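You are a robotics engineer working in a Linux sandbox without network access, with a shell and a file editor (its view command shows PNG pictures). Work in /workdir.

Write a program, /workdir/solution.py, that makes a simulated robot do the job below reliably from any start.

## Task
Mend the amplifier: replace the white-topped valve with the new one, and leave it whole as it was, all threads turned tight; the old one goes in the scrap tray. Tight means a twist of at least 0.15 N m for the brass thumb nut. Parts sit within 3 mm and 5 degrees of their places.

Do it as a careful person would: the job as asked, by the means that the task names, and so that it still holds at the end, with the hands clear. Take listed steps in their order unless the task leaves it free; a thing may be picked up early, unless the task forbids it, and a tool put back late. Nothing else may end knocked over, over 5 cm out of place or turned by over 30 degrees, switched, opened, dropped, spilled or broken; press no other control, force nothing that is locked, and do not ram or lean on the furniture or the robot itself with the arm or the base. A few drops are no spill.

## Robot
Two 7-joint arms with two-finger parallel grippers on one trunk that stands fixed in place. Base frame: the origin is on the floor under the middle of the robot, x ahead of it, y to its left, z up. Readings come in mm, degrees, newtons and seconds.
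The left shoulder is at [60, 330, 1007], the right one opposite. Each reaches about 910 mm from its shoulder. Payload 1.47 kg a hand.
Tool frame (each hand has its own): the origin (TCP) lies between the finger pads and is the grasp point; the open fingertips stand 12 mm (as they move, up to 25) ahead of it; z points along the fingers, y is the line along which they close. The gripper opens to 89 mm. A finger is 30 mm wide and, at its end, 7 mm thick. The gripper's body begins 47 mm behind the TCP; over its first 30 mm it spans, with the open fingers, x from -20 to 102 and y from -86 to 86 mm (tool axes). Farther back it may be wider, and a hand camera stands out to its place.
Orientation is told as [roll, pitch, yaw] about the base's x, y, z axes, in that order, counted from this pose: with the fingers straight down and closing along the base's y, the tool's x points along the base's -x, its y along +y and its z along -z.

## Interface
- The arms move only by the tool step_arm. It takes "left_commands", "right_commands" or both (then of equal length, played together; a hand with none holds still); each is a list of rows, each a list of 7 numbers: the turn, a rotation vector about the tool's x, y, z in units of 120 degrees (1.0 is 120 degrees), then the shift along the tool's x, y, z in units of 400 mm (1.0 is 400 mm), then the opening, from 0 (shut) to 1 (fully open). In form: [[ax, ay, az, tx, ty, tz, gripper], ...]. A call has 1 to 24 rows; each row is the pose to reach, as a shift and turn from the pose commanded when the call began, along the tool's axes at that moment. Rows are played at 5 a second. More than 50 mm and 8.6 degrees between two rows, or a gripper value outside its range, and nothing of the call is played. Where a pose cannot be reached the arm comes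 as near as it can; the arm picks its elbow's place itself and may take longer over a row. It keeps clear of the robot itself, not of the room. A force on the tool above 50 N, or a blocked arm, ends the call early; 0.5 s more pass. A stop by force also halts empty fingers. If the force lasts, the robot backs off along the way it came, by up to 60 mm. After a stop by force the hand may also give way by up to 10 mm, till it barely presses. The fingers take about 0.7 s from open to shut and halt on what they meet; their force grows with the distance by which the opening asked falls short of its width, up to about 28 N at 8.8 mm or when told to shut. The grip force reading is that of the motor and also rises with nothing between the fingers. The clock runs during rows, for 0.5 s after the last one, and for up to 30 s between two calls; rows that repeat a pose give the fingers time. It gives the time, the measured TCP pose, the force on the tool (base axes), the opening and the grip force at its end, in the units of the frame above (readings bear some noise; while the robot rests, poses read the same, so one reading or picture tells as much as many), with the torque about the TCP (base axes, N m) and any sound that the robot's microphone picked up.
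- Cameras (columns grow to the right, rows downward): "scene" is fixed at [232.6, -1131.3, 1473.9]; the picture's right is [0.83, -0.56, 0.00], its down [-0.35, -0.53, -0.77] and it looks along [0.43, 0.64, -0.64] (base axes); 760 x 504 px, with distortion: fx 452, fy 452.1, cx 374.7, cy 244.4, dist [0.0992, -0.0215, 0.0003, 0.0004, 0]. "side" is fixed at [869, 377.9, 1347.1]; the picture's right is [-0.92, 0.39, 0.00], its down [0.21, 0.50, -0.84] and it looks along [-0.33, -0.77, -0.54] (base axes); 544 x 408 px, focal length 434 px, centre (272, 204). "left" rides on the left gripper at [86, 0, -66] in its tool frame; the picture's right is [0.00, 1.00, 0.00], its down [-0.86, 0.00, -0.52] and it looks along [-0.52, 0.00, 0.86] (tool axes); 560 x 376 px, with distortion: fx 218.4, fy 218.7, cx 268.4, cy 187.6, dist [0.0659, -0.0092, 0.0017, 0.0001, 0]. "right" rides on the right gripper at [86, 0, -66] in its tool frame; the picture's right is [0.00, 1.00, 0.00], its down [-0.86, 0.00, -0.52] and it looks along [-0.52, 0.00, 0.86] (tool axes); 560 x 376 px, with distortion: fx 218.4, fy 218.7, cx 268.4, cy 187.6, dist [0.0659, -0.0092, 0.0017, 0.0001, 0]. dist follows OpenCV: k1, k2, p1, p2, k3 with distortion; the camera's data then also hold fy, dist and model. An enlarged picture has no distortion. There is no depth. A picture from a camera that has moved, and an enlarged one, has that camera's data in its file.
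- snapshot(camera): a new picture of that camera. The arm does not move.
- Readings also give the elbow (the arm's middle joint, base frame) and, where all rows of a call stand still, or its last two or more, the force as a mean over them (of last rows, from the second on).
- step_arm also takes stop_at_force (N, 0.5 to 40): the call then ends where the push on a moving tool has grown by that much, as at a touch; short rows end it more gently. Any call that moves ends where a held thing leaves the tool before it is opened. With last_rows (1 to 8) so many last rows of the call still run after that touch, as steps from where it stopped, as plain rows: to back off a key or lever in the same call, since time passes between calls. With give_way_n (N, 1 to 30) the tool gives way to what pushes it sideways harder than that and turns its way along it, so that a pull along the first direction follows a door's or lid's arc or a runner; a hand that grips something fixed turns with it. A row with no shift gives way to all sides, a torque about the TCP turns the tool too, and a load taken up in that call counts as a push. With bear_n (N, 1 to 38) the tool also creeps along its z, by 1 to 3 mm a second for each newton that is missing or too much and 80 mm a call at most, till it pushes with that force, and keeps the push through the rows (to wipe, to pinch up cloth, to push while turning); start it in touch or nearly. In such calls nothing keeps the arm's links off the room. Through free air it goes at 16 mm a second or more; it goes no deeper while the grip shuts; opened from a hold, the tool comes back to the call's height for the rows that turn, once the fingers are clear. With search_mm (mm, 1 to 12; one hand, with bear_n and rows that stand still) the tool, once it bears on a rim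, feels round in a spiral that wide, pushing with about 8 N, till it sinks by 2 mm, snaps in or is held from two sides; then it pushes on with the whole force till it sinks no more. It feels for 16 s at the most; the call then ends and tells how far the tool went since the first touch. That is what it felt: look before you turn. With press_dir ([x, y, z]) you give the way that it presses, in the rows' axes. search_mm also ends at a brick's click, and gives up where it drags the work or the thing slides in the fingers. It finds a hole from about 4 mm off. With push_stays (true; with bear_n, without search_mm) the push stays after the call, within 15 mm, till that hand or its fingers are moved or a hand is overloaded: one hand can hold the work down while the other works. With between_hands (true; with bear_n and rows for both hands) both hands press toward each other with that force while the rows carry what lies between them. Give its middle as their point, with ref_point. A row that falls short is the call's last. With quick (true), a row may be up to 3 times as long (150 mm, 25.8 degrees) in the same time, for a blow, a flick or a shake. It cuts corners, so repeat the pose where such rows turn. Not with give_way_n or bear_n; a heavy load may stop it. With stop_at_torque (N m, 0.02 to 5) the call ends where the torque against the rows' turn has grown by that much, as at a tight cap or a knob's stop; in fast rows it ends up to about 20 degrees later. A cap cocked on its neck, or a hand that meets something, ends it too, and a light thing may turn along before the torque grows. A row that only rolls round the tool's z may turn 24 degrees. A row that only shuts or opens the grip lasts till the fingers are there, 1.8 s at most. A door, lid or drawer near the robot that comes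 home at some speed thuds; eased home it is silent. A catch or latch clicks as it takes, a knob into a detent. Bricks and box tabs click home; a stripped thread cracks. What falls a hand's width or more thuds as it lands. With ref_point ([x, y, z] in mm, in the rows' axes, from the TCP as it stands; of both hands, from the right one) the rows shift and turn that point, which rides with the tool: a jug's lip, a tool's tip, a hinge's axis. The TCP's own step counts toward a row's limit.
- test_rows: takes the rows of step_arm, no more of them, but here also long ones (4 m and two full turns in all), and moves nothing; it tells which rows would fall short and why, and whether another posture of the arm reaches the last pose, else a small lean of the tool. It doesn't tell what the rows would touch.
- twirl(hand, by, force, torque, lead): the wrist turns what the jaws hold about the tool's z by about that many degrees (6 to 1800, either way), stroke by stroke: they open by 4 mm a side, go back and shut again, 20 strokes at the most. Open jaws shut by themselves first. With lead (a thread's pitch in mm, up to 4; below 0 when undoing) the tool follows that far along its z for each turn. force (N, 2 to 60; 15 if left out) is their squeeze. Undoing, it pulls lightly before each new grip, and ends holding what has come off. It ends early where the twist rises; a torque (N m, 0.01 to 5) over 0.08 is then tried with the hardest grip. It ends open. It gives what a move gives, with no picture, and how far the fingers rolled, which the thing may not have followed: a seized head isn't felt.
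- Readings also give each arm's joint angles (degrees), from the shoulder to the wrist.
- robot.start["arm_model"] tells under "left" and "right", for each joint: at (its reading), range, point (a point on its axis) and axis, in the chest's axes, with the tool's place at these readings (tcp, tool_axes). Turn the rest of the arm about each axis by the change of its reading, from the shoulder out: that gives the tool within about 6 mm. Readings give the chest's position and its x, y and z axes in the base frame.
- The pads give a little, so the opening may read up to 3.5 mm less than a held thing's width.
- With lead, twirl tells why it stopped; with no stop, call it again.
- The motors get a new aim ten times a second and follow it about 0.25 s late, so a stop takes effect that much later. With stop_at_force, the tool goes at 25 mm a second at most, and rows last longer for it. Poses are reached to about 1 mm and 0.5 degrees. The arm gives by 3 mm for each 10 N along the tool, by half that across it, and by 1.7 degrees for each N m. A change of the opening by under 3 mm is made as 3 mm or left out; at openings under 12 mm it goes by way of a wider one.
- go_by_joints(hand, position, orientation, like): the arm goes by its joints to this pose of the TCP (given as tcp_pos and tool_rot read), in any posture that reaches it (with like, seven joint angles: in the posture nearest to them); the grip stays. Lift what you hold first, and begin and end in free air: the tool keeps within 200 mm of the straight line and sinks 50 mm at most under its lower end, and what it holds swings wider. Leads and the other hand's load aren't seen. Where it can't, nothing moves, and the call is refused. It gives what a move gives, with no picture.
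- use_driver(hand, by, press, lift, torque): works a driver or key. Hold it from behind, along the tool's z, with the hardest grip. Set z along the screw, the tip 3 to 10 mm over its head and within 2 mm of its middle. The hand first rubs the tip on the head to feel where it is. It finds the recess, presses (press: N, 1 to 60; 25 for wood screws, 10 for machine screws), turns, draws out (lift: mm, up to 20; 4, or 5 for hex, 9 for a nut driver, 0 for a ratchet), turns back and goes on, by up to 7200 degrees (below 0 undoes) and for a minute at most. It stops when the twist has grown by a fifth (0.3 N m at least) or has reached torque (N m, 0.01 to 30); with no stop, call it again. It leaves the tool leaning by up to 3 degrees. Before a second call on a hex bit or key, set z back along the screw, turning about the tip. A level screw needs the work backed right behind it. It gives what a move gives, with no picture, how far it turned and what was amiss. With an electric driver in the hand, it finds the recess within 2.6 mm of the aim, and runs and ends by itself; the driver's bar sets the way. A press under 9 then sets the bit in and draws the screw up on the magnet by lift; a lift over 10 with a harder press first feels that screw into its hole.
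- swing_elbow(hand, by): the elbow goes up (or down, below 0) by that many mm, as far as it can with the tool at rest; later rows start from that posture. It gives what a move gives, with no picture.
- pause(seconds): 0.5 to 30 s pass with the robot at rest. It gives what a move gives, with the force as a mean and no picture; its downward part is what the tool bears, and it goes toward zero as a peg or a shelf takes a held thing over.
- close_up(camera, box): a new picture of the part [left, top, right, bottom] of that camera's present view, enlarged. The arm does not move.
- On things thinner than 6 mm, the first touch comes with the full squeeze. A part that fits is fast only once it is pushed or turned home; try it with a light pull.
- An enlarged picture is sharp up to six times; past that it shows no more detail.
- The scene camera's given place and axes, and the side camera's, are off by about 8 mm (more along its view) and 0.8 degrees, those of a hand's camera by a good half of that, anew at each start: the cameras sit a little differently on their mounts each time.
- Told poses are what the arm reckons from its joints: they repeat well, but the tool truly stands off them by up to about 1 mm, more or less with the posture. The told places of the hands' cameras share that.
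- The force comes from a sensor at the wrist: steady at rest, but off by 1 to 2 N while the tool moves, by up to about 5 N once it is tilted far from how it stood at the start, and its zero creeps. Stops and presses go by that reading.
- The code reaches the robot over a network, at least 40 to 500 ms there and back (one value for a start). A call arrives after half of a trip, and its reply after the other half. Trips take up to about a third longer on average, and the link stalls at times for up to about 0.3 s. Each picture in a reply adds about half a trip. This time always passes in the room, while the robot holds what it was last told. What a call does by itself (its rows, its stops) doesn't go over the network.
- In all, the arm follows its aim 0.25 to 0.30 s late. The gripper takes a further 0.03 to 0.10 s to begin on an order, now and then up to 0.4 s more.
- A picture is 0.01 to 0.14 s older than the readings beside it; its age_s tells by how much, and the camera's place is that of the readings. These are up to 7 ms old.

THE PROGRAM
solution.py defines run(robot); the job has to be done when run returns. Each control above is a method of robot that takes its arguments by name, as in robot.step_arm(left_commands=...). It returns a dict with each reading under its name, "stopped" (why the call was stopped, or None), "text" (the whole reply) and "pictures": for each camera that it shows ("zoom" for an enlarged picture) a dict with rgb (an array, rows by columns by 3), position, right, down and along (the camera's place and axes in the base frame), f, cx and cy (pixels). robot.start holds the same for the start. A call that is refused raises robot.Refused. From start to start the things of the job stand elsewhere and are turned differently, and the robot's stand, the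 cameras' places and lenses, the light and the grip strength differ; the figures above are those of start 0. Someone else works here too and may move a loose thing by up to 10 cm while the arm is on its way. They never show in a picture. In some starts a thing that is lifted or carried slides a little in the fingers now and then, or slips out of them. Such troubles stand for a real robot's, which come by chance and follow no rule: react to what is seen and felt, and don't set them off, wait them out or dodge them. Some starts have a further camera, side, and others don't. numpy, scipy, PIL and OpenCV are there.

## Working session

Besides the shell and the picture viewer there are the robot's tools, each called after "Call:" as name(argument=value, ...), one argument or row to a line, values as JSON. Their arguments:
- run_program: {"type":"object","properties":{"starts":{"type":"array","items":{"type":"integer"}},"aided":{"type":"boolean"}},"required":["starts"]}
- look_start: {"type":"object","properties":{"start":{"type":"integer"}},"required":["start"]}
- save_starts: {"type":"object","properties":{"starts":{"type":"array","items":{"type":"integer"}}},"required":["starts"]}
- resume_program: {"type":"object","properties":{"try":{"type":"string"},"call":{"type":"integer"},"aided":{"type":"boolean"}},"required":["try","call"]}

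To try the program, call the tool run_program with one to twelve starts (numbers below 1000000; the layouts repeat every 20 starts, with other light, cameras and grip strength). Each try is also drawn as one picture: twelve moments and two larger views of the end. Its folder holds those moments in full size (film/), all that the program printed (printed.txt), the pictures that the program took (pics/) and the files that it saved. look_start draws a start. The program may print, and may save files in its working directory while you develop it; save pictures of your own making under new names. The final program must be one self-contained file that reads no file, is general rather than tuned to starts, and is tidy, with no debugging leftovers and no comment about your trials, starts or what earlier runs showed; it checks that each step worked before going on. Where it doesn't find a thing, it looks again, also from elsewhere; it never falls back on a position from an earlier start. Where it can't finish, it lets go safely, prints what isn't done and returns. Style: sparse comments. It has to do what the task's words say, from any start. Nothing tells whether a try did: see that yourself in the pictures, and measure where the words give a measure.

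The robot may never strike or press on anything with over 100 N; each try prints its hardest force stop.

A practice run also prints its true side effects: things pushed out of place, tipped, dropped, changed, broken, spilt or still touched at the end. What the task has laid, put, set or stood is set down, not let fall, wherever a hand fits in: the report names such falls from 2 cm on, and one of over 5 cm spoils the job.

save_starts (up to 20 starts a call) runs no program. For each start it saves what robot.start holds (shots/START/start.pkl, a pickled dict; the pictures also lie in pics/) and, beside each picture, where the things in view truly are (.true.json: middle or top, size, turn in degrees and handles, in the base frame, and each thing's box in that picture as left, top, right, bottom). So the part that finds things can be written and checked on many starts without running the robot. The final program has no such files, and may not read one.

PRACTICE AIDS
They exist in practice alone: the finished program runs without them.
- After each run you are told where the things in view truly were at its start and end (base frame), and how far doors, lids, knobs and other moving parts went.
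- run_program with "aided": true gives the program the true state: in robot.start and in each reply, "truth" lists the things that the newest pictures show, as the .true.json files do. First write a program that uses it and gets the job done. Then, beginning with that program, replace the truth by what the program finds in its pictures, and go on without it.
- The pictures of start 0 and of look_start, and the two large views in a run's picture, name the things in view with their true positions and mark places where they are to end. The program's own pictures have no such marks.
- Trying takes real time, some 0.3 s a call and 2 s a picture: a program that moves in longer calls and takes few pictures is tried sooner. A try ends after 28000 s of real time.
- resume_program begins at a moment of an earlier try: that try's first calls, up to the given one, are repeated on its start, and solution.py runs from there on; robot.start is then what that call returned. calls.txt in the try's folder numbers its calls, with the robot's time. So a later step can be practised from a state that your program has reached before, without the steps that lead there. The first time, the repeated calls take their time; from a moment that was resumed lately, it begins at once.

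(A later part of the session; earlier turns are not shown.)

```bash
cd /workdir; cat dev/rec.py dev/main.py dev/opt.py dev/logs.py dev/sb.sh dev/t_show.py dev/ed.py; ls runs | tail -20
```

```text
import pickle, sys, traceback
np.set_printoptions(precision=2, suppress=True, linewidth=170)


class Rec:
    """dev only: logs calls"""
    def __init__(s, robot):
        s.r, s.start, s.Refused = robot, robot.start, robot.Refused
        s.f = open('log.pkl', 'wb'); s.t = open('trace.txt', 'w'); s.n = 0; s.truth = robot.start.get('truth'); s.tag = ''
        s.dump('start', {}, robot.start)
    def dump(s, name, k, o):
        o = dict(o)
        o['pictures'] = {c: dict(p, rgb=cv2.imencode('.png', p['rgb'])[1]) for c, p in o.get('pictures', {}).items()}
        who = sys._getframe(2); st = []
        while who and len(st) < 8:
            st.append(who.f_code.co_name); who = who.f_back
        pickle.dump((s.n, name, k, o, st, s.tag), s.f); s.f.flush()
        h = k.get('hand') or k.get('camera') or ('left' if 'left_commands' in k else 'right')
        if h + '_tcp_pos' in o:
            g = lambda x: str(o[h + '_' + x]).replace(', ', ' ')
            ex = [l for l in o.get('text', '').split('\n') if l and not l.startswith(('left_', 'right_', 'chest', 'clock', 'truth', 'right joints', 'left joints', 'stops so far'))]
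            print(s.n, '%.0f' % o['clock'], name[:5], h[0], '<'.join(x for x in st if x not in ('play', 'line', 'f', 'run', '<module>', 'guarded', 'attempt', '_run_code', '_run_module_as_main', 'detour', 'by_joints'))[:44], g('tcp_pos'), g('tool_rot'), 'F', g('contact_force'), 'T', g('wrist_torque'), 'o', g('opening'),
                  {a[-6:]: b for a, b in k.items() if a not in ('press_dir', 'left_commands', 'right_commands', 'hand', 'position', 'orientation', 'like', 'camera', 'box')} or '', ' | '.join(ex).replace('the force on the tool changed by as much as was asked', 'force').split('; the commanded')[0][:160] if name not in ('snapshot', 'close_up') else '', file=s.t, flush=True)
    def note(s, *a): print('#', *a, file=s.t, flush=True)
    def __getattr__(s, name):
        def f(**k):
            s.n += 1
            try: o = getattr(s.r, name)(**k)
            except s.Refused as e:
                s.note('REFUSED', name, str(e)[:300]); raise
            if o.get('truth'): s.truth = o['truth']
            s.dump(name, k, o); return o
        return f

NAMES = {'amplifier': 'valve power amplifier', 'scrap tray': 'scrap tray', 'valve holder': 'valve holder', 'bar': 'retaining bar', 'first nut': 'brass thumb nut', 'second nut': 'brass thumb nut', 'old valve': 'white-topped valve', 'new valve': 'valve'}
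MID = {'amplifier': 81, 'scrap tray': 15, 'valve holder': 12, 'bar': -6, 'first nut': 6.5, 'second nut': 6.5}


def err(R, t):
    c = [x for x in (R.truth or []) if x['name'] == NAMES.get(t.name)]
    if not c or t.offset is None: return ''
    p = apply(t.pose, [[0, 0, MID.get(t.name, 0)]])[0]
    x = min(c, key=lambda x: np.linalg.norm(p - x['centre']))
    return 'err %s yaw %.1f/%s tilt %.1f/%s' % (np.round(p - x['centre'], 1), wrap(yaw_of(t.pose) + 90), x['yaw'], slant(t.pose), x['tilt'])


def run(robot):
    import time, copy
    R = Rec(robot)
    def hook(cls, name, after):
        f0 = getattr(cls, name)
        def f(*a, **k):
            t0 = time.process_time(); r = f0(*a, **k); after(r, time.process_time() - t0, *a); return r
        setattr(cls, name, f)
    def onfit(r, dt, t, v, reach):
        o, p = t.offset, t.parent; t0 = t.pose; t.put(r[0], p)
        R.note('fit', t.name, 'reach', reach, 'sup %.2f' % r[1], 'moved', np.round(pos(r[0]) - pos(t0), 1), err(R, t), '%.1fs' % dt); t.offset = o
        R.dump('fit', {}, dict(thing=t.name, prior=t0, pose=r[0], sup=r[1], reach=reach, camera=v.hand.camera if v.hand else None))
    hook(Thing, 'fit', onfit)
    def onheld(r, dt, t, v, spread):
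        o = t.offset; e0 = err(R, t); t.offset = r[0]; R.note('fit held', t.name, 'sup %.2f' % r[1], 'moved', np.round(pos(r[0]) - pos(o), 1), np.round(rotvec(r[0] @ inv(o)), 1), e0[:22], '->', err(R, t)); t.offset = o
        R.dump('fit', {}, dict(thing=t.name, held=True, prior=o, pose=v.tool @ r[0], sup=r[1]))
    hook(Thing, 'fit_held', onheld)
    hook(Workshop, 'calibrate', lambda r, dt, w, h: (R.note('cal', h.name, pos(inv(CAMERA) @ h.camera), rotvec(inv(CAMERA) @ h.camera), err(R, w.amp), '%.1fs' % dt), R.dump('cal', {}, dict(hand=h.name, camera=h.camera, amp=w.amp.pose))))
    hook(Workshop, 'route', lambda r, dt, w, t, *a: R.note('route', t.name, '%.1f' % r.cost, r.hand and (r.hand.name, 'lean %.0f' % slant(r.grip @ DOWN), np.round(pos(r.grip)), 'goal', np.round(pos(r.goal)), 'tilt %.0f' % slant(r.goal)), '%.1fs' % dt))
    hook(Workshop, 'carry', lambda r, dt, w, h, *a: R.note('held', h.held.name, err(R, h.held)))
    hook(Workshop, 'let_go', lambda r, dt, w, h, *a: R.note('let go', *[(t.name, err(R, t)) for t in w.things if t.offset is not None and gap(t.pose, a[0]) < 1]))
    hook(Repair, 'strokes', lambda r, dt, w, n: R.note('strokes', r[0].name, 'lean %.0f' % slant(r[1] @ DOWN), r[2:], '%.1fs' % dt))
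    hook(Valve, 'stripe', lambda r, dt, t, v: R.note('stripe', r, r is not None and wrap(yaw_of(t.pose) + r + 90), err(R, t)))
    repair = Repair(R)
    if 'RESUME' in globals(): RESUME(repair, R)
    steps = repair.steps()[globals().get('FIRST', 0):globals().get('LAST', 99)]
    def save():
        st = dict(things={t.name: {k: (v.name if k == 'parent' and v is not None else v) for k, v in t.__dict__.items()} for t in repair.things},
                  hands={h.name: dict(camera=h.camera, calibrated=h.calibrated, offsets=h.offsets, jaws=h.jaws) for h in repair.hands})
        R.dump('state', {}, st)
    for number, (name, step) in enumerate(steps):
        R.note('=====', name); R.tag = name; save()
        def guarded():
            try: step()
            except Setback as e:
                R.note('SETBACK', e); raise
        try:
            repair.attempt(guarded, globals().get('TRIES', 5))
        except Setback:
            print('Not done from:', name); return
        except Exception:
            R.note(traceback.format_exc()); print('CRASH', name, traceback.format_exc()[-300:]); return
    print('done, calls', R.n)
TRIES=4
import pickle,glob,cv2,numpy as np
def load(run,pics=True):
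    d=sorted(glob.glob(f'/workdir/runs/{run}'))[0]; out=[]
    with open(d+'/log.pkl','rb') as f:
        while True:
            try: r=pickle.load(f)
            except Exception: break
            if pics:
                for p in r[3]['pictures'].values(): p['rgb']=cv2.imdecode(p['rgb'],1)
            out.append(r)
    return out
class Fake:
    def __init__(s,L): s.camera=L.CAMERA; s.pose=None; s.opening=88.8; s.offsets=[]; s.calibrated=False; s.load=L.NOTHING
def views(run,L):
    """list of (n,view,cam,kind,stack,tag,truth)"""
    H={h:Fake(L) for h in('left','right')}; out=[]; truth=None
    for n,name,k,o,st,tag in load(run):
        for h in H:
            if h+'_tcp_pos' in o:
                T=L.shift(o[h+'_tcp_pos']); T[:3,:3]=L.Rotation.from_euler('xyz',o[h+'_tool_rot'],degrees=True).as_matrix()@L.DOWN[:3,:3]; H[h].pose=T; H[h].opening=o[h+'_opening']; H[h].name=h
        truth=o.get('truth') or truth
        for c,p in o['pictures'].items():
            cam=k.get('camera',c); v=L.View(p,H.get(cam)); v.n,v.cam,v.kind,v.stack,v.tag,v.truth=n,cam,c,st,tag,truth
            out.append(v)
    return out
def true(v,name): return [t for t in v.truth if t['name']==name]
def sheet(ims,cols,name='a'):
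    h=max(i.shape[0] for i in ims); w=max(i.shape[1] for i in ims); out=np.zeros((h*-(-len(ims)//cols),w*cols,3),np.uint8)
    for i,im in enumerate(ims):
        if im.ndim==2: im=np.dstack([im]*3)
        out[i//cols*h:i//cols*h+im.shape[0],i%cols*w:i%cols*w+im.shape[1]]=np.clip(im,0,255)
    cv2.imwrite(f'/workdir/dev/{name}.png',out[...,::-1])
def draw(v,L,outline,T,k=2,crop=None):
    t=L.Trace(v,outline,T); t.match(T,.8); im=cv2.resize(v.rgb,None,fx=k,fy=k,interpolation=cv2.INTER_CUBIC); uv=(t.pixels(T)+.5)*k-.5
    for p,w,m in zip(uv,t.weight,t.misses(T)): cv2.circle(im,tuple(np.round(p*8).astype(int)),9,(0,255,0) if w>.3 and abs(m)<.6 else (255,0,255),-1,cv2.LINE_AA,3)
    if crop:
        c=np.clip((uv.min(0)+uv.max(0))/2,np.array(crop)/2,np.array(im.shape[1::-1])-np.array(crop)/2).astype(int); im=im[max(c[1]-crop[1]//2,0):c[1]+crop[1]//2,max(c[0]-crop[0]//2,0):c[0]+crop[0]//2]
    return im

def start_views(s,L):
    import json
    d=pickle.load(open(f'/workdir/shots/{s}/start.pkl','rb')); out=[]; T={}
    for f in glob.glob(f'/workdir/shots/{s}/pics/*.true.json'):
        for t in json.load(open(f))['things']: T[(t['name'],tuple(t.get('centre',t.get('top'))))]=t
    for c,p in d['pictures'].items():
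        h=None
        if c in('left','right'):
            h=Fake(L); h.pose=L.shift(d[c+'_tcp_pos']); h.pose[:3,:3]=L.Rotation.from_euler('xyz',d[c+'_tool_rot'],degrees=True).as_matrix()@L.DOWN[:3,:3]
        v=L.View(p,h); v.cam=c; v.truth=list(T.values()); out.append(v)
    return out

def full(run,L):
    """views with calibrated cameras frozen, fits and states attached"""
    H={h:Fake(L) for h in('left','right')}; out=[]; truth=None; amp=None; fits=[]
    for n,name,k,o,st,tag in load(run):
        if name=='cal': H[o['hand']].camera=o['camera']; H[o['hand']].calibrated=True; amp=o['amp']
        if name=='fit' and out: out[-1].fits.append(o)
        if name=='state': state=o
        for h in H:
            if h+'_tcp_pos' in o:
                T=L.shift(o[h+'_tcp_pos']); T[:3,:3]=L.Rotation.from_euler('xyz',o[h+'_tool_rot'],degrees=True).as_matrix()@L.DOWN[:3,:3]; H[h].pose=T; H[h].opening=o[h+'_opening']; H[h].name=h
        truth=o.get('truth') or truth
        for c,p in o['pictures'].items():
            cam=k.get('camera',c); v=L.View(p,H.get(cam)); v.n,v.cam,v.kind,v.stack,v.tag,v.truth,v.amp,v.fits=n,cam,c,st,tag,truth,amp,[]
            v.tcp=H[cam].pose if cam in H else None
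            out.append(v)
    return out
#!/bin/bash
# sb.sh run [before]: lines before each setback
for d in /workdir/runs/$1; do echo "=== $d"; grep -v "regrip\|twist<unscrew" $d/trace.txt | grep -B${2:-3} "SETBACK\|Traceback" | sed -E 's/ T \[[^]]*\]//' | cut -c1-${3:-210}; done
import sys; sys.path.insert(0,'dev')
from logs import *; import lib as L; from lib import *
# usage: t_show.py cols run:n ...
K={'amplifier':Amplifier,'scrap tray':Tray,'valve holder':Holder,'bar':Bar,'first nut':Nut,'second nut':Nut,'socket':Socket}
ims=[]; cache={}
for a in sys.argv[2:]:
    run,n=a.split(':'); V=cache.setdefault(run,None) or full(run,L); cache[run]=V
    v=[v for v in V if v.n>=int(n)][0]; v0=v.rgb
    for f in v.fits[-3:]:
        v.rgb=v0; im=draw(v,L,K.get(f['thing'],Valve)('a').outline,f['pose'],1)
        m=(im!=v0).any(-1); out=v0.copy() if f is v.fits[-3:][0] else out; out[m]=im[m]
    ims.append(cv2.putText((out if v.fits else v0).copy(),'%s:%d'%(run[4:],v.n),(5,20),0,.6,(255,255,0),2))
sheet(ims,int(sys.argv[1]))
import glob
def sub(key,a,b,n=1):
    f=glob.glob(f'/workdir/src/{key}*')[0] if '/' not in key else key
    s=open(f).read(); assert a in s,(f,a); open(f,'w').write(s.replace(a,b,n))
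def cut(key,a,b,new):
    f=glob.glob(f'/workdir/src/{key}*')[0] if '/' not in key else key
    s=open(f).read(); i=s.index(a); j=s.index(b,i+1) if b else len(s); open(f,'w').write(s[:i]+new+s[j:])
014_start15
014_start16
014_start17
014_start2
014_start5
014_start6
014_start8
014_start9
015_start1
015_start10
015_start12
015_start13
015_start15
015_start16
015_start17
015_start2
015_start5
015_start6
015_start8
015_start9
```

```bash
cd /workdir; sed -n '/===== plug in/,/===== put the bar/p' runs/015_start17/trace.txt | cut -c1-250
```

```text
# ===== plug in the new valve
# route new valve 1.6 ('right', 'lean 65', array([-17.,  -0.,  12.]), 'goal', array([ 610., -255.,  800.]), 'tilt 0') 0.2s
194 479 go_by l travel<park<use<take<fetch<stand [350.2 330.0 1147.7] [0.2 0.3 179.8] F [0.0 -0.3 -0.5] T [0.06 0.0 -0.01] o 42.5  
195 482 go_by r travel<take<fetch<stand<plug_in [558.5 -377.7 847.2] [0.3 -26.3 141.2] F [0.5 0.3 0.2] T [-0.08 0.04 0.04] o 58.5  
196 483 step_ r glide<travel<take<fetch<stand<plug_in [558.1 -376.7 811.9] [0.2 -26.2 141.2] F [0.4 0.5 -0.1] T [-0.07 0.05 0.05] o 58.5  
197 484 step_ r set_jaws<take<fetch<stand<plug_in [558.2 -376.8 812.1] [0.2 -26.2 141.2] F [0.4 0.2 -0.1] T [-0.03 0.05 0.02] o 43.3  
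# fit new valve reach 7 sup 0.83 moved [-0.4  0.8  0. ] err [-0.   0.2  0.6] yaw -120.0/50.0 tilt 91.3/91 0.4s
199 486 step_ r glide<take<fetch<stand<plug_in [556.4 -374.9 807.8] [0.2 -26.2 141.7] F [0.5 0.3 0.1] T [-0.05 0.06 0.04] o 43.3  
200 488 step_ r glide<take<fetch<stand<plug_in [542.2 -364.1 772.5] [0.2 -26.1 141.8] F [0.8 0.5 0.4] T [-0.07 0.08 0.05] o 43.3 {'_force': 6} 
201 489 step_ r set_jaws<take<fetch<stand<plug_in [542.1 -364.5 772.3] [0.2 -26.1 141.7] F [0.6 0.4 0.2] T [-0.08 0.07 0.05] o 28.9  
202 491 step_ r lift<fetch<stand<plug_in [542.1 -364.6 816.9] [0.2 -26.1 141.7] F [0.6 0.5 -0.3] T [-0.09 0.07 0.05] o 28.9  
203 493 step_ r glide<travel<overlook<aim_at<into_holder [542.4 -364.2 852.7] [0.2 -26.1 141.7] F [0.6 0.2 -0.4] T [-0.05 0.07 0.03] o 28.9  
204 498 go_by r travel<overlook<aim_at<into_holder<stand<plu [572.3 -237.4 967.1] [0.4 65.3 -169.1] F [0.6 0.6 -0.2] T [-0.04 0.07 -0.06] o 28.9  
205 499 step_ r glide<travel<overlook<aim_at<into_holder<sta [522.5 -187.7 855.9] [0.3 65.2 -169.3] F [0.6 0.1 -0.6] T [-0.02 0.04 0.01] o 28.9  
# fit valve holder reach 7 sup 0.93 moved [ 0.4 -1.6  0. ] err [0.2 0.3 0. ] yaw 100.4/-80.0 tilt 0.0/0 0.3s
# fit held new valve sup 0.84 moved [-0.5 -0.  -0. ] [-0.  -0.1  0. ] err [-0.8  1.4  0.4] y -> err [-1.   1.3 -0.1] yaw 100.4/142.0 tilt 0.1/0
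# fit held new valve sup 0.79 moved [-0.1 -0.   0.4] [0. 1. 0.] err [-0.8  1.4  0.4] y -> err [-0.5  1.4  0.2] yaw 100.4/142.0 tilt 1.0/0
207 502 step_ r glide<travel<carry<aim_at<into_holder [593.7 -260.7 856.8] [0.3 65.2 -169.3] F [0.3 0.4 -0.5] T [-0.03 0.04 -0.04] o 28.9  
# held new valve err [-0.6  0.4  0.3] yaw 100.4/142.0 tilt 0.0/0
208 503 step_ r glide<seat<into_holder<stand<plug_in [593.4 -258.4 834.4] [0.3 65.2 -169.3] F [0.6 0.2 -0.6] T [-0.01 0.03 0.0] o 28.9  
209 504 step_ r seat<into_holder<stand<plug_in [593.3 -258.5 834.5] [0.3 65.2 -169.3] F [0.5 0.3 -0.5] T [-0.02 0.04 -0.02] o 28.9  
210 506 step_ r glide<seat<into_holder<stand<plug_in [594.3 -259.5 811.5] [0.3 65.3 -169.3] F [1.1 0.1 0.8] T [-0.01 -0.02 -0.01] o 28.9 {'_force': 4} stopped in row 8 (right hand): force
211 508 step_ r set_jaws<let_go<into_holder<stand<plug_in [593.8 -259.5 811.4] [0.3 65.3 -169.3] F [0.6 0.2 -0.2] T [-0.01 0.03 -0.02] o 42.5  
212 509 step_ r glide<let_go<into_holder<stand<plug_in [552.8 -266.3 830.4] [0.3 65.3 -169.2] F [0.5 0.3 -0.3] T [-0.02 0.0 -0.02] o 42.5  
# let go ('new valve', 'err [-0.8  1.3 -0.2] yaw 100.4/142.0 tilt 0.0/0')
213 513 step_ r glide<travel<face<read_stripe<plug_in [552.1 -266.0 900.8] [0.4 65.3 -169.2] F [0.6 0.3 -0.1] T [-0.03 0.04 -0.02] o 42.5  
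214 518 go_by r travel<face<read_stripe<plug_in [576.5 -319.8 1039.4] [-18.8 69.8 -137.8] F [0.5 0.3 -0.2] T [0.0 0.03 0.04] o 42.5  
215 520 step_ r glide<travel<face<read_stripe<plug_in [576.6 -319.1 818.1] [-18.9 69.9 -137.9] F [0.6 0.2 0.3] T [-0.04 0.05 0.06] o 42.5  
# fit new valve reach 7 sup 0.94 moved [ 0.2 -1.4  0. ] err [-0.6 -0.  -0.2] yaw 100.4/142.0 tilt 0.4/0 0.1s
# stripe None False err [-0.6 -0.  -0.2] yaw 100.4/142.0 tilt 0.4/0
217 522 step_ r glide<travel<face<read_stripe<plug_in [625.0 -327.5 816.7] [-63.5 49.0 -146.3] F [0.7 0.6 0.0] T [-0.01 0.04 0.13] o 42.5  
# fit new valve reach 7 sup 0.89 moved [ 1.1 -0.5  0. ] err [ 0.5 -0.5 -0.2] yaw 100.4/142.0 tilt 0.6/0 0.1s
# stripe None False err [ 0.5 -0.5 -0.2] yaw 100.4/142.0 tilt 0.6/0
219 525 step_ r glide<travel<face<read_stripe<plug_in [623.5 -321.4 830.5] [-10.3 60.6 -89.9] F [0.6 0.4 0.0] T [-0.04 0.04 0.1] o 42.5  
# fit new valve reach 7 sup 0.94 moved [-0.   0.8  0. ] err [ 0.4  0.3 -0.2] yaw 100.4/142.0 tilt 0.5/0 0.1s
# stripe None False err [ 0.4  0.3 -0.2] yaw 100.4/142.0 tilt 0.5/0
221 530 step_ r glide<travel<face<read_stripe<plug_in [623.8 -251.5 990.3] [-10.3 60.5 -90.0] F [0.7 0.3 0.1] T [-0.05 0.05 0.08] o 42.5  
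222 536 go_by r travel<face<read_stripe<plug_in [544.3 -138.7 891.9] [41.4 60.7 148.8] F [0.5 0.6 -0.4] T [-0.08 0.02 -0.09] o 42.5  
223 538 step_ r glide<travel<face<read_stripe<plug_in [593.1 -188.5 821.5] [41.5 60.6 148.9] F [0.8 0.4 -0.2] T [-0.07 0.04 -0.13] o 42.5  
# fit new valve reach 7 sup 0.89 moved [-0.7  2.3  0. ] err [-0.3  2.6 -0.2] yaw 100.4/142.0 tilt 0.1/0 0.2s
# stripe 41.92161340334036 142.29533482787508 err [-0.3  2.6 -0.2] yaw 100.4/142.0 tilt 0.1/0
# route new valve 2.9 ('right', 'lean 0', array([-0., -0., 33.]), 'goal', array([667.,  -2., 840.]), 'tilt 0') 0.5s
# route new valve 2.9 ('right', 'lean 0', array([-0., -0., 33.]), 'goal', array([667.,  -2., 840.]), 'tilt 0') 0.3s
225 547 step_ r glide<travel<take<fetch<plug_in [543.5 -139.2 822.0] [41.4 60.6 148.9] F [0.6 0.5 -0.1] T [-0.04 0.02 -0.1] o 42.5  
226 549 go_by r travel<take<fetch<plug_in [560.9 -206.0 877.8] [0.0 0.1 130.4] F [0.6 0.6 0.0] T [-0.1 0.08 -0.01] o 42.5  
227 550 step_ r glide<travel<take<fetch<plug_in [610.5 -255.2 877.6] [0.1 0.0 130.4] F [0.6 0.4 0.2] T [-0.07 0.09 0.0] o 42.5  
228 551 step_ r set_jaws<take<fetch<plug_in [610.5 -255.1 877.7] [0.0 0.1 130.4] F [0.6 0.5 0.2] T [-0.08 0.1 0.0] o 42.5  
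# fit new valve reach 7 sup 0.97 moved [-0.9 -0.3  0. ] err [-1.2  2.3 -0.2] yaw 142.3/142.0 tilt 0.3/0 0.1s
230 553 step_ r glide<take<fetch<plug_in [610.1 -255.5 872.6] [0.0 0.1 130.4] F [0.4 0.5 0.1] T [-0.08 0.06 0.01] o 42.5  
231 555 step_ r glide<take<fetch<plug_in [609.8 -255.5 832.7] [0.0 0.1 130.4] F [0.4 0.3 0.3] T [-0.05 0.06 0.01] o 42.5 {'_force': 6} 
232 556 step_ r set_jaws<take<fetch<plug_in [609.7 -255.4 832.6] [0.0 0.1 130.4] F [0.3 0.3 0.3] T [-0.06 0.04 0.0] o 28.5  
233 558 step_ r lift<fetch<plug_in [610.0 -255.7 877.3] [-0.1 0.2 130.4] F [0.5 0.3 -0.4] T [-0.04 0.07 0.0] o 28.5  
234 562 go_by r travel<overlook<aim_at<plug_in [617.6 -50.5 917.4] [0.2 -0.1 -66.3] F [0.6 0.6 -0.5] T [-0.08 0.09 0.0] o 28.5  
235 564 step_ r glide<travel<overlook<aim_at<plug_in [667.4 -2.5 917.0] [0.1 -0.1 -66.3] F [0.7 0.2 -0.5] T [-0.03 0.11 0.0] o 28.5  
# fit socket reach 7 sup 0.96 moved [0.5 0.3 0. ]  0.1s
# fit held new valve sup 0.92 moved [0.  0.2 0. ] [-0.   1.1  0. ] err [ 0.4 -1.3 -0.8] y -> err [ 0.5 -1.2 -0.8] yaw -54.4/-55.0 tilt 1.1/0
# fit held new valve sup 0.95 moved [ 0.2  0.2 -0.2] [-0.  1. -0.] err [ 0.4 -1.3 -0.8] y -> err [ 0.5 -1.1 -0.7] yaw -54.4/-55.0 tilt 1.0/0
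237 566 step_ r glide<travel<carry<aim_at<plug_in [668.4 -1.5 918.9] [0.3 -1.1 -66.3] F [0.7 0.2 -0.3] T [-0.04 0.12 0.0] o 28.5  
# held new valve err [ 0.9 -0.7  0.1] yaw -54.4/-55.0 tilt 0.2/1
238 567 step_ r glide<seat<plug_in [667.6 -1.7 896.2] [0.2 -1.0 -66.3] F [0.5 0.2 -0.3] T [-0.04 0.08 0.0] o 28.5  
239 568 step_ r seat<plug_in [667.6 -1.7 896.0] [0.2 -1.1 -66.3] F [0.5 0.2 -0.3] T [-0.04 0.08 0.0] o 28.5  
240 570 step_ r glide<seat<plug_in [667.7 -1.6 883.3] [0.2 -1.1 -66.3] F [0.5 0.2 -0.1] T [-0.06 0.11 0.01] o 28.5 {'_force': 4} stopped in row 6 (right hand): force
241 587 step_ r seat<plug_in [664.9 1.0 877.8] [0.5 -2.0 -65.2] F [4.3 -2.9 6.0] T [-0.28 -0.13 -0.01] o 28.5 {'bear_n': 6, 'rch_mm': 3} the right tool went since the first touch: [-3.0, 2.7, -4.8]
242 590 step_ r plug_in [664.7 3.9 876.3] [0.7 -1.3 -66.5] F [1.0 0.8 -0.2] T [0.17 0.18 -0.08] o 28.5 {'_force': 27} stopped in row 14 (right hand): force
243 592 step_ r holds_fast<plug_in [664.6 4.6 880.4] [1.0 -1.6 -66.3] F [-1.3 0.7 3.1] T [-0.06 0.17 0.0] o 28.5 {'_force': 4} stopped in row 4 (right hand): force
244 593 step_ r set_jaws<let_go<plug_in [665.2 3.7 876.4] [1.0 -1.6 -66.3] F [0.5 0.3 0.0] T [-0.06 0.08 0.0] o 43.7  
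245 595 step_ r glide<let_go<plug_in [663.1 5.1 921.2] [1.0 -1.6 -66.3] F [0.5 0.3 -0.1] T [-0.05 0.08 -0.01] o 43.3  
# let go ('socket', '') ('new valve', 'err [ 43.  -58.4   0. ] yaw -54.3/-54.0 tilt 0.0/0')
# fit new valve reach 7 sup 0.30 moved [-1.3  1.2  0. ] err [ 41.6 -57.2   0. ] yaw -54.3/-54.0 tilt 0.0/0 0.1s
# ===== put the bar back
```

```bash
cd /workdir; sed -n '/===== plug in/,/===== put the bar/p' runs/015_start16/trace.txt | sed -E 's/ T \[[^]]*\]//' | cut -c1-220 | head -120
```

```text
# ===== plug in the new valve
# route new valve 2.4 ('right', 'lean 65', array([-17.,  -0.,  12.]), 'goal', array([ 637., -220.,  800.]), 'tilt 0') 0.3s
172 416 go_by l travel<park<use<take<fetch<stand [349.5 329.8 1147.6] [-0.2 0.3 -179.9] F [-0.1 -0.2 0.0] o 42.5  
173 420 go_by r travel<take<fetch<stand<plug_in [521.1 -215.5 811.2] [0.1 -26.1 65.7] F [0.1 0.3 0.4] o 88.7  
174 421 step_ r set_jaws<take<fetch<stand<plug_in [520.9 -215.0 812.1] [0.0 -26.4 65.9] F [-0.1 0.3 0.4] o 42.8  
# fit new valve reach 7 sup 0.96 moved [-1.9  0.6 -0. ] err [-1.3 -0.2  0.4] yaw 150.0/-23.0 tilt 91.3/91 0.4s
176 424 step_ r glide<take<fetch<stand<plug_in [520.9 -212.6 807.6] [-0.1 -26.4 66.4] F [-0.1 0.2 0.6] o 42.8  
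177 426 step_ r glide<take<fetch<stand<plug_in [527.4 -196.9 771.8] [0.0 -26.4 66.4] F [-0.1 0.3 0.4] o 42.8 {'_force': 6} 
178 428 step_ r set_jaws<take<fetch<stand<plug_in [527.3 -196.9 771.9] [0.0 -26.4 66.4] F [-0.1 0.4 0.7] o 28.9  
179 429 step_ r lift<fetch<stand<plug_in [527.0 -196.2 816.2] [0.0 -26.3 66.4] F [0.0 0.4 -0.1] o 28.9  
180 432 step_ r glide<travel<overlook<aim_at<into_holder [528.1 -197.3 886.4] [0.0 -26.3 66.4] F [0.0 0.3 -0.2] o 28.9  
# REFUSED go_by_joints it found no way there; nothing moved
182 435 go_by r travel<overlook<aim_at<into_holder<stand [580.9 -320.0 826.1] [-31.3 19.6 115.9] F [-0.2 0.4 -0.3] o 28.9  
183 437 go_by r travel<overlook<aim_at<into_holder<stand [549.8 -292.1 857.2] [-0.2 64.7 -173.4] F [0.2 0.6 -0.7] o 28.9  
# fit valve holder reach 7 sup 0.93 moved [0.8 0.1 0. ] err [-0.4 -0.6  0. ] yaw 76.8/-103.0 tilt 0.0/0 0.3s
# fit held new valve sup 0.81 moved [-1.2  0.1 -0.1] [-0.  -0.1 -0. ] err [ 0.5 -0.1  0.6] y -> err [-0.1 -0.3 -0.4] yaw 96.9/68.0 tilt 0.3/0
# fit held new valve sup 0.78 moved [-3.2  0.1  1.1] [-0.  -3.5 -0. ] err [ 0.5 -0.1  0.6] y -> err [ 0.1 -0.3 -2.8] yaw 96.9/68.0 tilt 3.7/0
185 440 step_ r glide<travel<carry<aim_at<into_holder [620.7 -221.3 857.0] [-0.4 64.7 -173.6] F [0.1 0.6 -0.5] o 28.9  
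# held new valve err [ 0.4 -0.3  0.4] yaw 96.9/68.0 tilt 0.2/0
186 442 step_ r glide<seat<into_holder<stand<plug_in [620.9 -221.2 835.8] [-0.4 64.7 -173.6] F [0.1 0.5 -0.6] o 28.9  
187 443 step_ r seat<into_holder<stand<plug_in [620.8 -221.2 835.9] [-0.4 64.7 -173.6] F [0.2 0.5 -0.5] o 28.9  
188 445 step_ r glide<seat<into_holder<stand<plug_in [621.1 -221.0 812.7] [-0.3 65.1 -173.5] F [0.2 0.7 -0.1] o 28.9 {'_force': 4} stopped in row 9 (right hand): force
189 447 step_ r set_jaws<let_go<into_holder<stand<plug_in [621.1 -221.0 812.7] [-0.4 65.1 -173.5] F [0.1 0.6 -0.1] o 43.5  
190 448 step_ r glide<let_go<into_holder<stand<plug_in [580.1 -226.2 831.9] [-0.4 65.1 -173.5] F [0.3 0.3 -0.2] o 43.5  
# let go ('new valve', 'err [-0.4 -0.6 -0.2] yaw 96.8/68.0 tilt 0.0/0')
191 452 step_ r glide<travel<face<read_stripe<plug_in [580.9 -226.1 1053.0] [-0.6 65.0 -173.6] F [0.3 0.4 -0.2] o 43.5  
192 456 go_by r travel<face<read_stripe<plug_in [620.9 -289.2 818.5] [18.6 69.4 -83.9] F [0.6 0.0 0.4] o 43.5  
# fit new valve reach 7 sup 0.97 moved [ 1.  -0.1  0. ] err [ 0.6 -0.7 -0.2] yaw 96.8/68.0 tilt 0.5/0 0.1s
# stripe None False err [ 0.6 -0.7 -0.2] yaw 96.8/68.0 tilt 0.5/0
194 459 step_ r glide<travel<face<read_stripe<plug_in [643.2 -290.5 821.6] [-41.1 60.6 -130.5] F [0.8 -0.1 0.3] o 43.5  
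# fit new valve reach 7 sup 0.95 moved [-0.  -0.3  0. ] err [ 0.6 -1.  -0.2] yaw 96.8/68.0 tilt 0.5/0 0.1s
# stripe -25.96696929541065 70.8066145112945 err [ 0.6 -1.  -0.2] yaw 96.8/68.0 tilt 0.5/0
# route new valve 5.2 ('right', 'lean 16', array([ 0.,  3., 35.]), 'goal', array([599., 180., 840.]), 'tilt 0') 0.3s
# route new valve 5.2 ('right', 'lean 16', array([ 0.,  3., 35.]), 'goal', array([599., 180., 840.]), 'tilt 0') 0.3s
196 467 step_ r glide<travel<take<fetch<plug_in [642.8 -360.6 821.7] [-41.0 60.6 -130.5] F [0.5 -0.4 0.5] o 43.5  
197 474 go_by r travel<take<fetch<plug_in [645.6 -275.1 912.8] [0.1 16.2 64.9] F [-0.1 0.3 -0.1] o 43.5  
198 475 step_ r glide<travel<take<fetch<plug_in [645.1 -205.2 877.2] [0.2 16.4 64.9] F [-0.2 0.2 0.0] o 43.5  
199 476 step_ r set_jaws<take<fetch<plug_in [645.2 -206.0 877.6] [0.2 16.3 64.9] F [-0.2 0.2 0.3] o 43.5  
# fit new valve reach 7 sup 0.88 moved [-1.1  2.2 -0. ] err [-0.6  1.2 -0.3] yaw 70.8/68.0 tilt 0.1/0 0.1s
201 478 step_ r glide<take<fetch<plug_in [643.1 -204.9 873.1] [-0.3 16.1 64.7] F [-0.3 0.2 0.2] o 43.5  
202 481 step_ r glide<take<fetch<plug_in [638.8 -215.2 834.5] [-0.3 16.1 64.7] F [-0.1 0.6 0.3] o 43.5 {'_force': 6} 
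203 482 step_ r set_jaws<take<fetch<plug_in [638.8 -215.1 834.9] [-0.3 16.1 64.7] F [0.0 0.5 0.5] o 28.9  
204 484 step_ r lift<fetch<plug_in [638.7 -214.8 879.1] [0.0 16.2 64.9] F [0.0 0.5 -0.5] o 28.9  
205 486 step_ r glide<travel<overlook<aim_at<plug_in [638.4 -215.3 915.0] [0.0 16.2 64.9] F [-0.1 0.3 -0.4] o 28.9  
206 491 go_by r travel<overlook<aim_at<plug_in [513.3 128.4 955.1] [-0.3 16.1 -113.0] F [-0.2 0.4 -0.1] o 28.9  
207 492 step_ r glide<travel<overlook<aim_at<plug_in [562.5 177.3 920.3] [-0.3 16.2 -113.1] F [-0.2 0.2 -0.2] o 28.9  
# fit socket reach 7 sup 1.00 moved [ 1.3 -1.1  0. ]  0.1s
# fit held new valve sup 0.82 moved [-0.2  0.1 -0. ] [ 0. -0. -0.] err [-0.5 -0.8  0.2] y -> err [-0.4 -1.   0.1] yaw -107.0/-109.0 tilt 0.2/0
# fit held new valve sup 0.84 moved [-0.2  0.1 -0.1] [ 0.   0.1 -0. ] err [-0.5 -0.8  0.2] y -> err [-0.4 -1.1  0.2] yaw -107.0/-109.0 tilt 0.3/0
209 495 step_ r glide<travel<carry<aim_at<plug_in [599.7 176.4 919.8] [-0.3 16.1 -113.1] F [-0.2 0.5 -0.2] o 28.9  
# held new valve err [ 0.8 -1.  -0.4] yaw -107.0/-109.0 tilt 0.1/0
210 497 step_ r glide<seat<plug_in [597.7 176.8 898.2] [-0.3 16.1 -113.1] F [-0.3 0.3 -0.2] o 28.9  
211 498 step_ r seat<plug_in [597.8 176.7 898.0] [-0.3 16.1 -113.1] F [-0.3 0.3 -0.1] o 28.9  
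212 500 step_ r glide<seat<plug_in [598.6 176.5 882.7] [-0.3 16.1 -113.1] F [0.2 0.5 -1.8] o 28.9 {'_force': 4} stopped in row 6 (right hand): force
213 518 step_ r seat<plug_in [598.1 175.5 879.8] [0.2 17.0 -112.4] F [1.9 1.2 6.8] o 28.9 {'bear_n': 6, 'rch_mm': 3} the right tool went since the first touch: [-0.8, -1.0, -3.2]
214 521 step_ r plug_in [598.4 176.0 874.1] [0.1 17.5 -113.0] F [-6.7 -6.3 27.8] o 28.9 {'_force': 27} heard: snap
215 523 step_ r holds_fast<plug_in [598.4 176.0 874.1] [0.1 17.5 -112.9] F [-2.8 -2.8 19.0] o 28.9 {'_force': 4} 
# SETBACK the new valve did not snap into its socket
216 525 step_ r glide<recover [596.9 173.6 875.0] [0.0 16.2 -113.1] F [5.4 3.9 -10.8] o 28.9  
# route new valve 0.5 ('right', 'lean 16', array([ 0.,  3., 35.]), 'goal', array([600., 179., 840.]), 'tilt 0') 0.0s
217 526 step_ r glide<travel<overlook<aim_at<plug_in [561.6 177.7 929.2] [-0.5 15.9 -112.8] F [-0.2 0.6 -0.2] o 29.2  heard: pop
# SETBACK the right hand did not get where it was sent
218 528 step_ r glide<recover [561.5 177.7 959.2] [-0.5 15.9 -112.8] F [-0.1 0.5 -0.2] o 29.2  
# route new valve 0.5 ('right', 'lean 16', array([ 0.,  3., 35.]), 'goal', array([600., 179., 840.]), 'tilt 0') 0.0s
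219 530 step_ r glide<travel<overlook<aim_at<plug_in [564.0 177.4 920.7] [-0.1 16.1 -112.7] F [-0.3 0.3 -0.1] o 29.2  
# fit socket reach 7 sup 0.99 moved [-0.1 -0.3  0. ]  0.1s
# fit held new valve sup 0.54 moved [ 1.5 -0.   0.1] [0. 1. 0.] err [-0.8 -2.   0.5] y -> err [-0.3 -0.7  0.8] yaw -106.7/-109.0 tilt 1.1/6
# fit held new valve sup 0.75 moved [ 6.9  0.2 -7.6] [-0.   3.9  0. ] err [-0.8 -2.   0.5] y -> err [1.1 2.1 9.8] yaw -106.7/-109.0 tilt 4.0/6
221 532 step_ r glide<travel<carry<aim_at<plug_in [597.7 172.7 911.4] [-0.2 12.1 -113.0] F [-0.1 0.6 -0.1] o 29.2  
# held new valve err [1.1 1.7 9. ] yaw -106.9/-110.0 tilt 0.0/2
# SETBACK the new valve slid in the fingers
222 534 step_ r glide<recover [596.8 172.9 941.0] [-0.2 12.1 -113.0] F [-0.1 0.5 -0.2] o 29.2  
# route new valve 0.1 ('right', 'lean 12', array([ 1.,  6., 26.]), 'goal', array([ 638., -220.,  800.]), 'tilt 0') 0.0s
223 537 step_ r glide<travel<overlook<aim_at<into_holder [547.9 123.4 1050.4] [-0.2 12.1 -113.0] F [-0.1 0.5 -0.2] o 29.2  
224 539 go_by r travel<overlook<aim_at<into_holder<stand<plu [596.5 -221.1 871.4] [-0.3 12.0 -169.0] F [-0.3 0.7 -0.3] o 28.9  
# fit valve holder reach 7 sup 0.99 moved [ 0.5 -0.   0. ] err [ 0.1 -0.6  0. ] yaw 76.2/-103.0 tilt 0.0/0 0.3s
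# fit held new valve sup 0.61 moved [0.2 0.  0. ] [0.  0.1 0. ] err [ 1.9 -1.2  9. ] y -> err [ 2.1 -1.2  9.1] yaw -162.9/-166.0 tilt 0.1/2
# fit held new valve sup 0.91 moved [-4.2  0.4  7. ] [0.  2.6 0. ] err [ 1.9 -1.2  9. ] y -> err [-0.6 -2.1  1.3] yaw -162.9/-166.0 tilt 2.5/2
226 542 step_ r glide<travel<carry<aim_at<into_holder [636.4 -218.9 878.5] [-0.1 9.5 -170.0] F [-0.1 0.5 -0.1] o 28.9  
# held new valve err [-0.1 -0.3  1.3] yaw -164.0/-167.0 tilt 0.1/1
227 544 step_ r glide<seat<into_holder<stand<plug_in [637.0 -218.9 856.8] [-0.1 9.5 -170.0] F [-0.1 0.7 -0.2] o 28.9  
228 544 step_ r seat<into_holder<stand<plug_in [637.0 -218.9 857.0] [-0.1 9.5 -170.0] F [-0.2 0.7 -0.2] o 28.9  
229 547 step_ r glide<seat<into_holder<stand<plug_in [636.9 -218.8 835.2] [-0.1 9.5 -170.0] F [0.1 0.6 0.4] o 28.9 {'_force': 4} stopped in row 8 (right hand): force
230 548 step_ r set_jaws<let_go<into_holder<stand<plug_in [636.9 -218.9 835.2] [-0.1 9.5 -170.0] F [-0.3 0.5 0.2] o 42.8  
231 550 step_ r glide<let_go<into_holder<stand<plug_in [628.8 -220.4 879.9] [-0.1 9.5 -170.0] F [-0.1 0.6 0.3] o 42.8  
# let go ('new valve', 'err [ 0.1 -0.6 -0.2] yaw -163.8/-166.0 tilt 0.0/0')
232 553 step_ r glide<travel<face<read_stripe<plug_in [579.6 -271.1 879.9] [-0.2 9.6 -170.0] F [-0.4 0.6 0.4] o 42.8  
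233 557 go_by r travel<face<read_stripe<plug_in [670.4 -338.9 818.5] [19.4 69.8 -83.4] F [0.5 0.0 0.5] o 42.8  
234 558 step_ r glide<travel<face<read_stripe<plug_in [620.8 -288.4 818.8] [19.1 69.8 -83.6] F [0.4 -0.2 0.4] o 42.8  
# fit new valve reach 7 sup 0.96 moved [ 1.1 -0.1  0. ] err [ 1.1 -0.7 -0.2] yaw -163.8/-166.0 tilt 0.4/0 0.1s
# stripe None False err [ 1.1 -0.7 -0.2] yaw -163.8/-166.0 tilt 0.4/0
236 561 step_ r glide<travel<face<read_stripe<plug_in [643.6 -289.6 821.5] [-41.3 60.7 -130.7] F [0.7 -0.2 0.6] o 42.8  
# fit new valve reach 7 sup 0.93 moved [-0.1 -0.2  0. ] err [ 1.  -0.9 -0.2] yaw -163.8/-166.0 tilt 0.5/0 0.1s
# stripe None False err [ 1.  -0.9 -0.2] yaw -163.8/-166.0 tilt 0.5/0
238 566 step_ r glide<travel<face<read_stripe<plug_in [643.0 -359.7 891.0] [-41.2 60.7 -130.6] F [0.4 -0.3 0.5] o 42.8  
239 573 go_by r travel<face<read_stripe<plug_in [630.0 -223.5 990.9] [9.6 60.5 107.9] F [0.2 0.4 -0.4] o 42.8  
240 575 step_ r glide<travel<face<read_stripe<plug_in [630.4 -153.8 830.4] [10.2 60.4 108.3] F [0.3 0.1 -0.4] o 42.8  
# fit new valve reach 7 sup 0.96 moved [-1.8  0.9  0. ] err [-0.8 -0.  -0.2] yaw -163.8/-166.0 tilt 0.2/0 0.1s
# stripe -2.4590572101606654 -166.2178011730859 err [-0.8 -0.  -0.2] yaw -163.8/-166.0 tilt 0.2/0
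# route new valve 4.2 ('right', 'lean 16', array([ 1.,  3., 35.]), 'goal', array([600., 179., 840.]), 'tilt 0') 0.3s
# route new valve 4.2 ('right', 'lean 16', array([ 1.,  3., 35.]), 'goal', array([600., 179., 840.]), 'tilt 0') 0.3s
242 583 step_ r glide<travel<take<fetch<plug_in [630.3 -153.7 901.1] [10.0 60.3 108.2] F [0.6 0.5 -0.2] o 42.8  
243 586 go_by r travel<take<fetch<plug_in [621.4 -219.8 947.9] [0.0 15.9 -178.4] F [-0.1 0.6 0.1] o 42.8  
244 588 step_ r glide<travel<take<fetch<plug_in [620.9 -219.6 877.9] [0.0 16.1 -178.5] F [-0.1 0.6 0.3] o 42.8  
245 589 step_ r set_jaws<take<fetch<plug_in [621.0 -219.6 878.2] [0.0 16.2 -178.4] F [-0.1 0.5 0.2] o 42.8  
# fit new valve reach 7 sup 0.92 moved [ 0.7 -0.8  0. ] err [-0.1 -0.8 -0.2] yaw -166.2/-166.0 tilt 0.3/0 0.1s
247 591 step_ r glide<take<fetch<plug_in [623.3 -220.6 872.8] [0.0 16.2 -178.5] F [-0.3 0.6 0.4] o 42.8  
248 594 step_ r glide<take<fetch<plug_in [635.0 -220.2 834.4] [-0.6 16.1 -178.6] F [-0.2 0.5 0.4] o 42.8 {'_force': 6} 
249 595 step_ r set_jaws<take<fetch<plug_in [634.8 -220.1 834.6] [-0.6 16.2 -178.0] F [-0.1 0.6 0.2] o 28.6  
250 597 step_ r lift<fetch<plug_in [634.9 -220.0 879.3] [-0.6 16.1 -178.1] F [-0.1 0.6 -0.2] o 28.6  
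251 601 go_by r travel<overlook<aim_at<plug_in [563.8 175.5 1030.0] [-0.1 16.3 -118.6] F [-0.2 0.3 -0.1] o 28.6  
252 604 step_ r glide<travel<overlook<aim_at<plug_in [563.8 176.5 920.7] [0.0 16.3 -118.6] F [-0.2 0.5 -0.2] o 28.6  
# fit socket reach 7 sup 1.00 moved [-0.2  0.2  0. ]  0.1s
# fit held new valve sup 0.68 moved [-1.   0.1 -0.1] [ 0.  -0.8  0. ] err [ 0.3 -0.7  4.9] y -> err [-0.1 -1.6  4.7] yaw -107.0/-105.0 tilt 0.7/1
# fit held new valve sup 0.86 moved [-3.2  0.2  5.7] [ 0.   0.5 -0. ] err [ 0.3 -0.7  4.9] y -> err [-0.2 -2.1 -1.5] yaw -107.0/-105.0 tilt 0.8/1
254 606 step_ r glide<travel<carry<aim_at<plug_in [599.7 178.0 926.1] [-0.2 15.5 -118.7] F [-0.1 0.3 -0.1] o 28.6  
# held new valve err [-0.7 -2.  -2.2] yaw -107.0/-106.0 tilt 0.1/1
# SETBACK the new valve slid in the fingers
255 608 step_ r glide<recover [599.3 178.4 956.7] [-0.2 15.5 -118.6] F [-0.1 0.5 -0.1] o 28.6  
```

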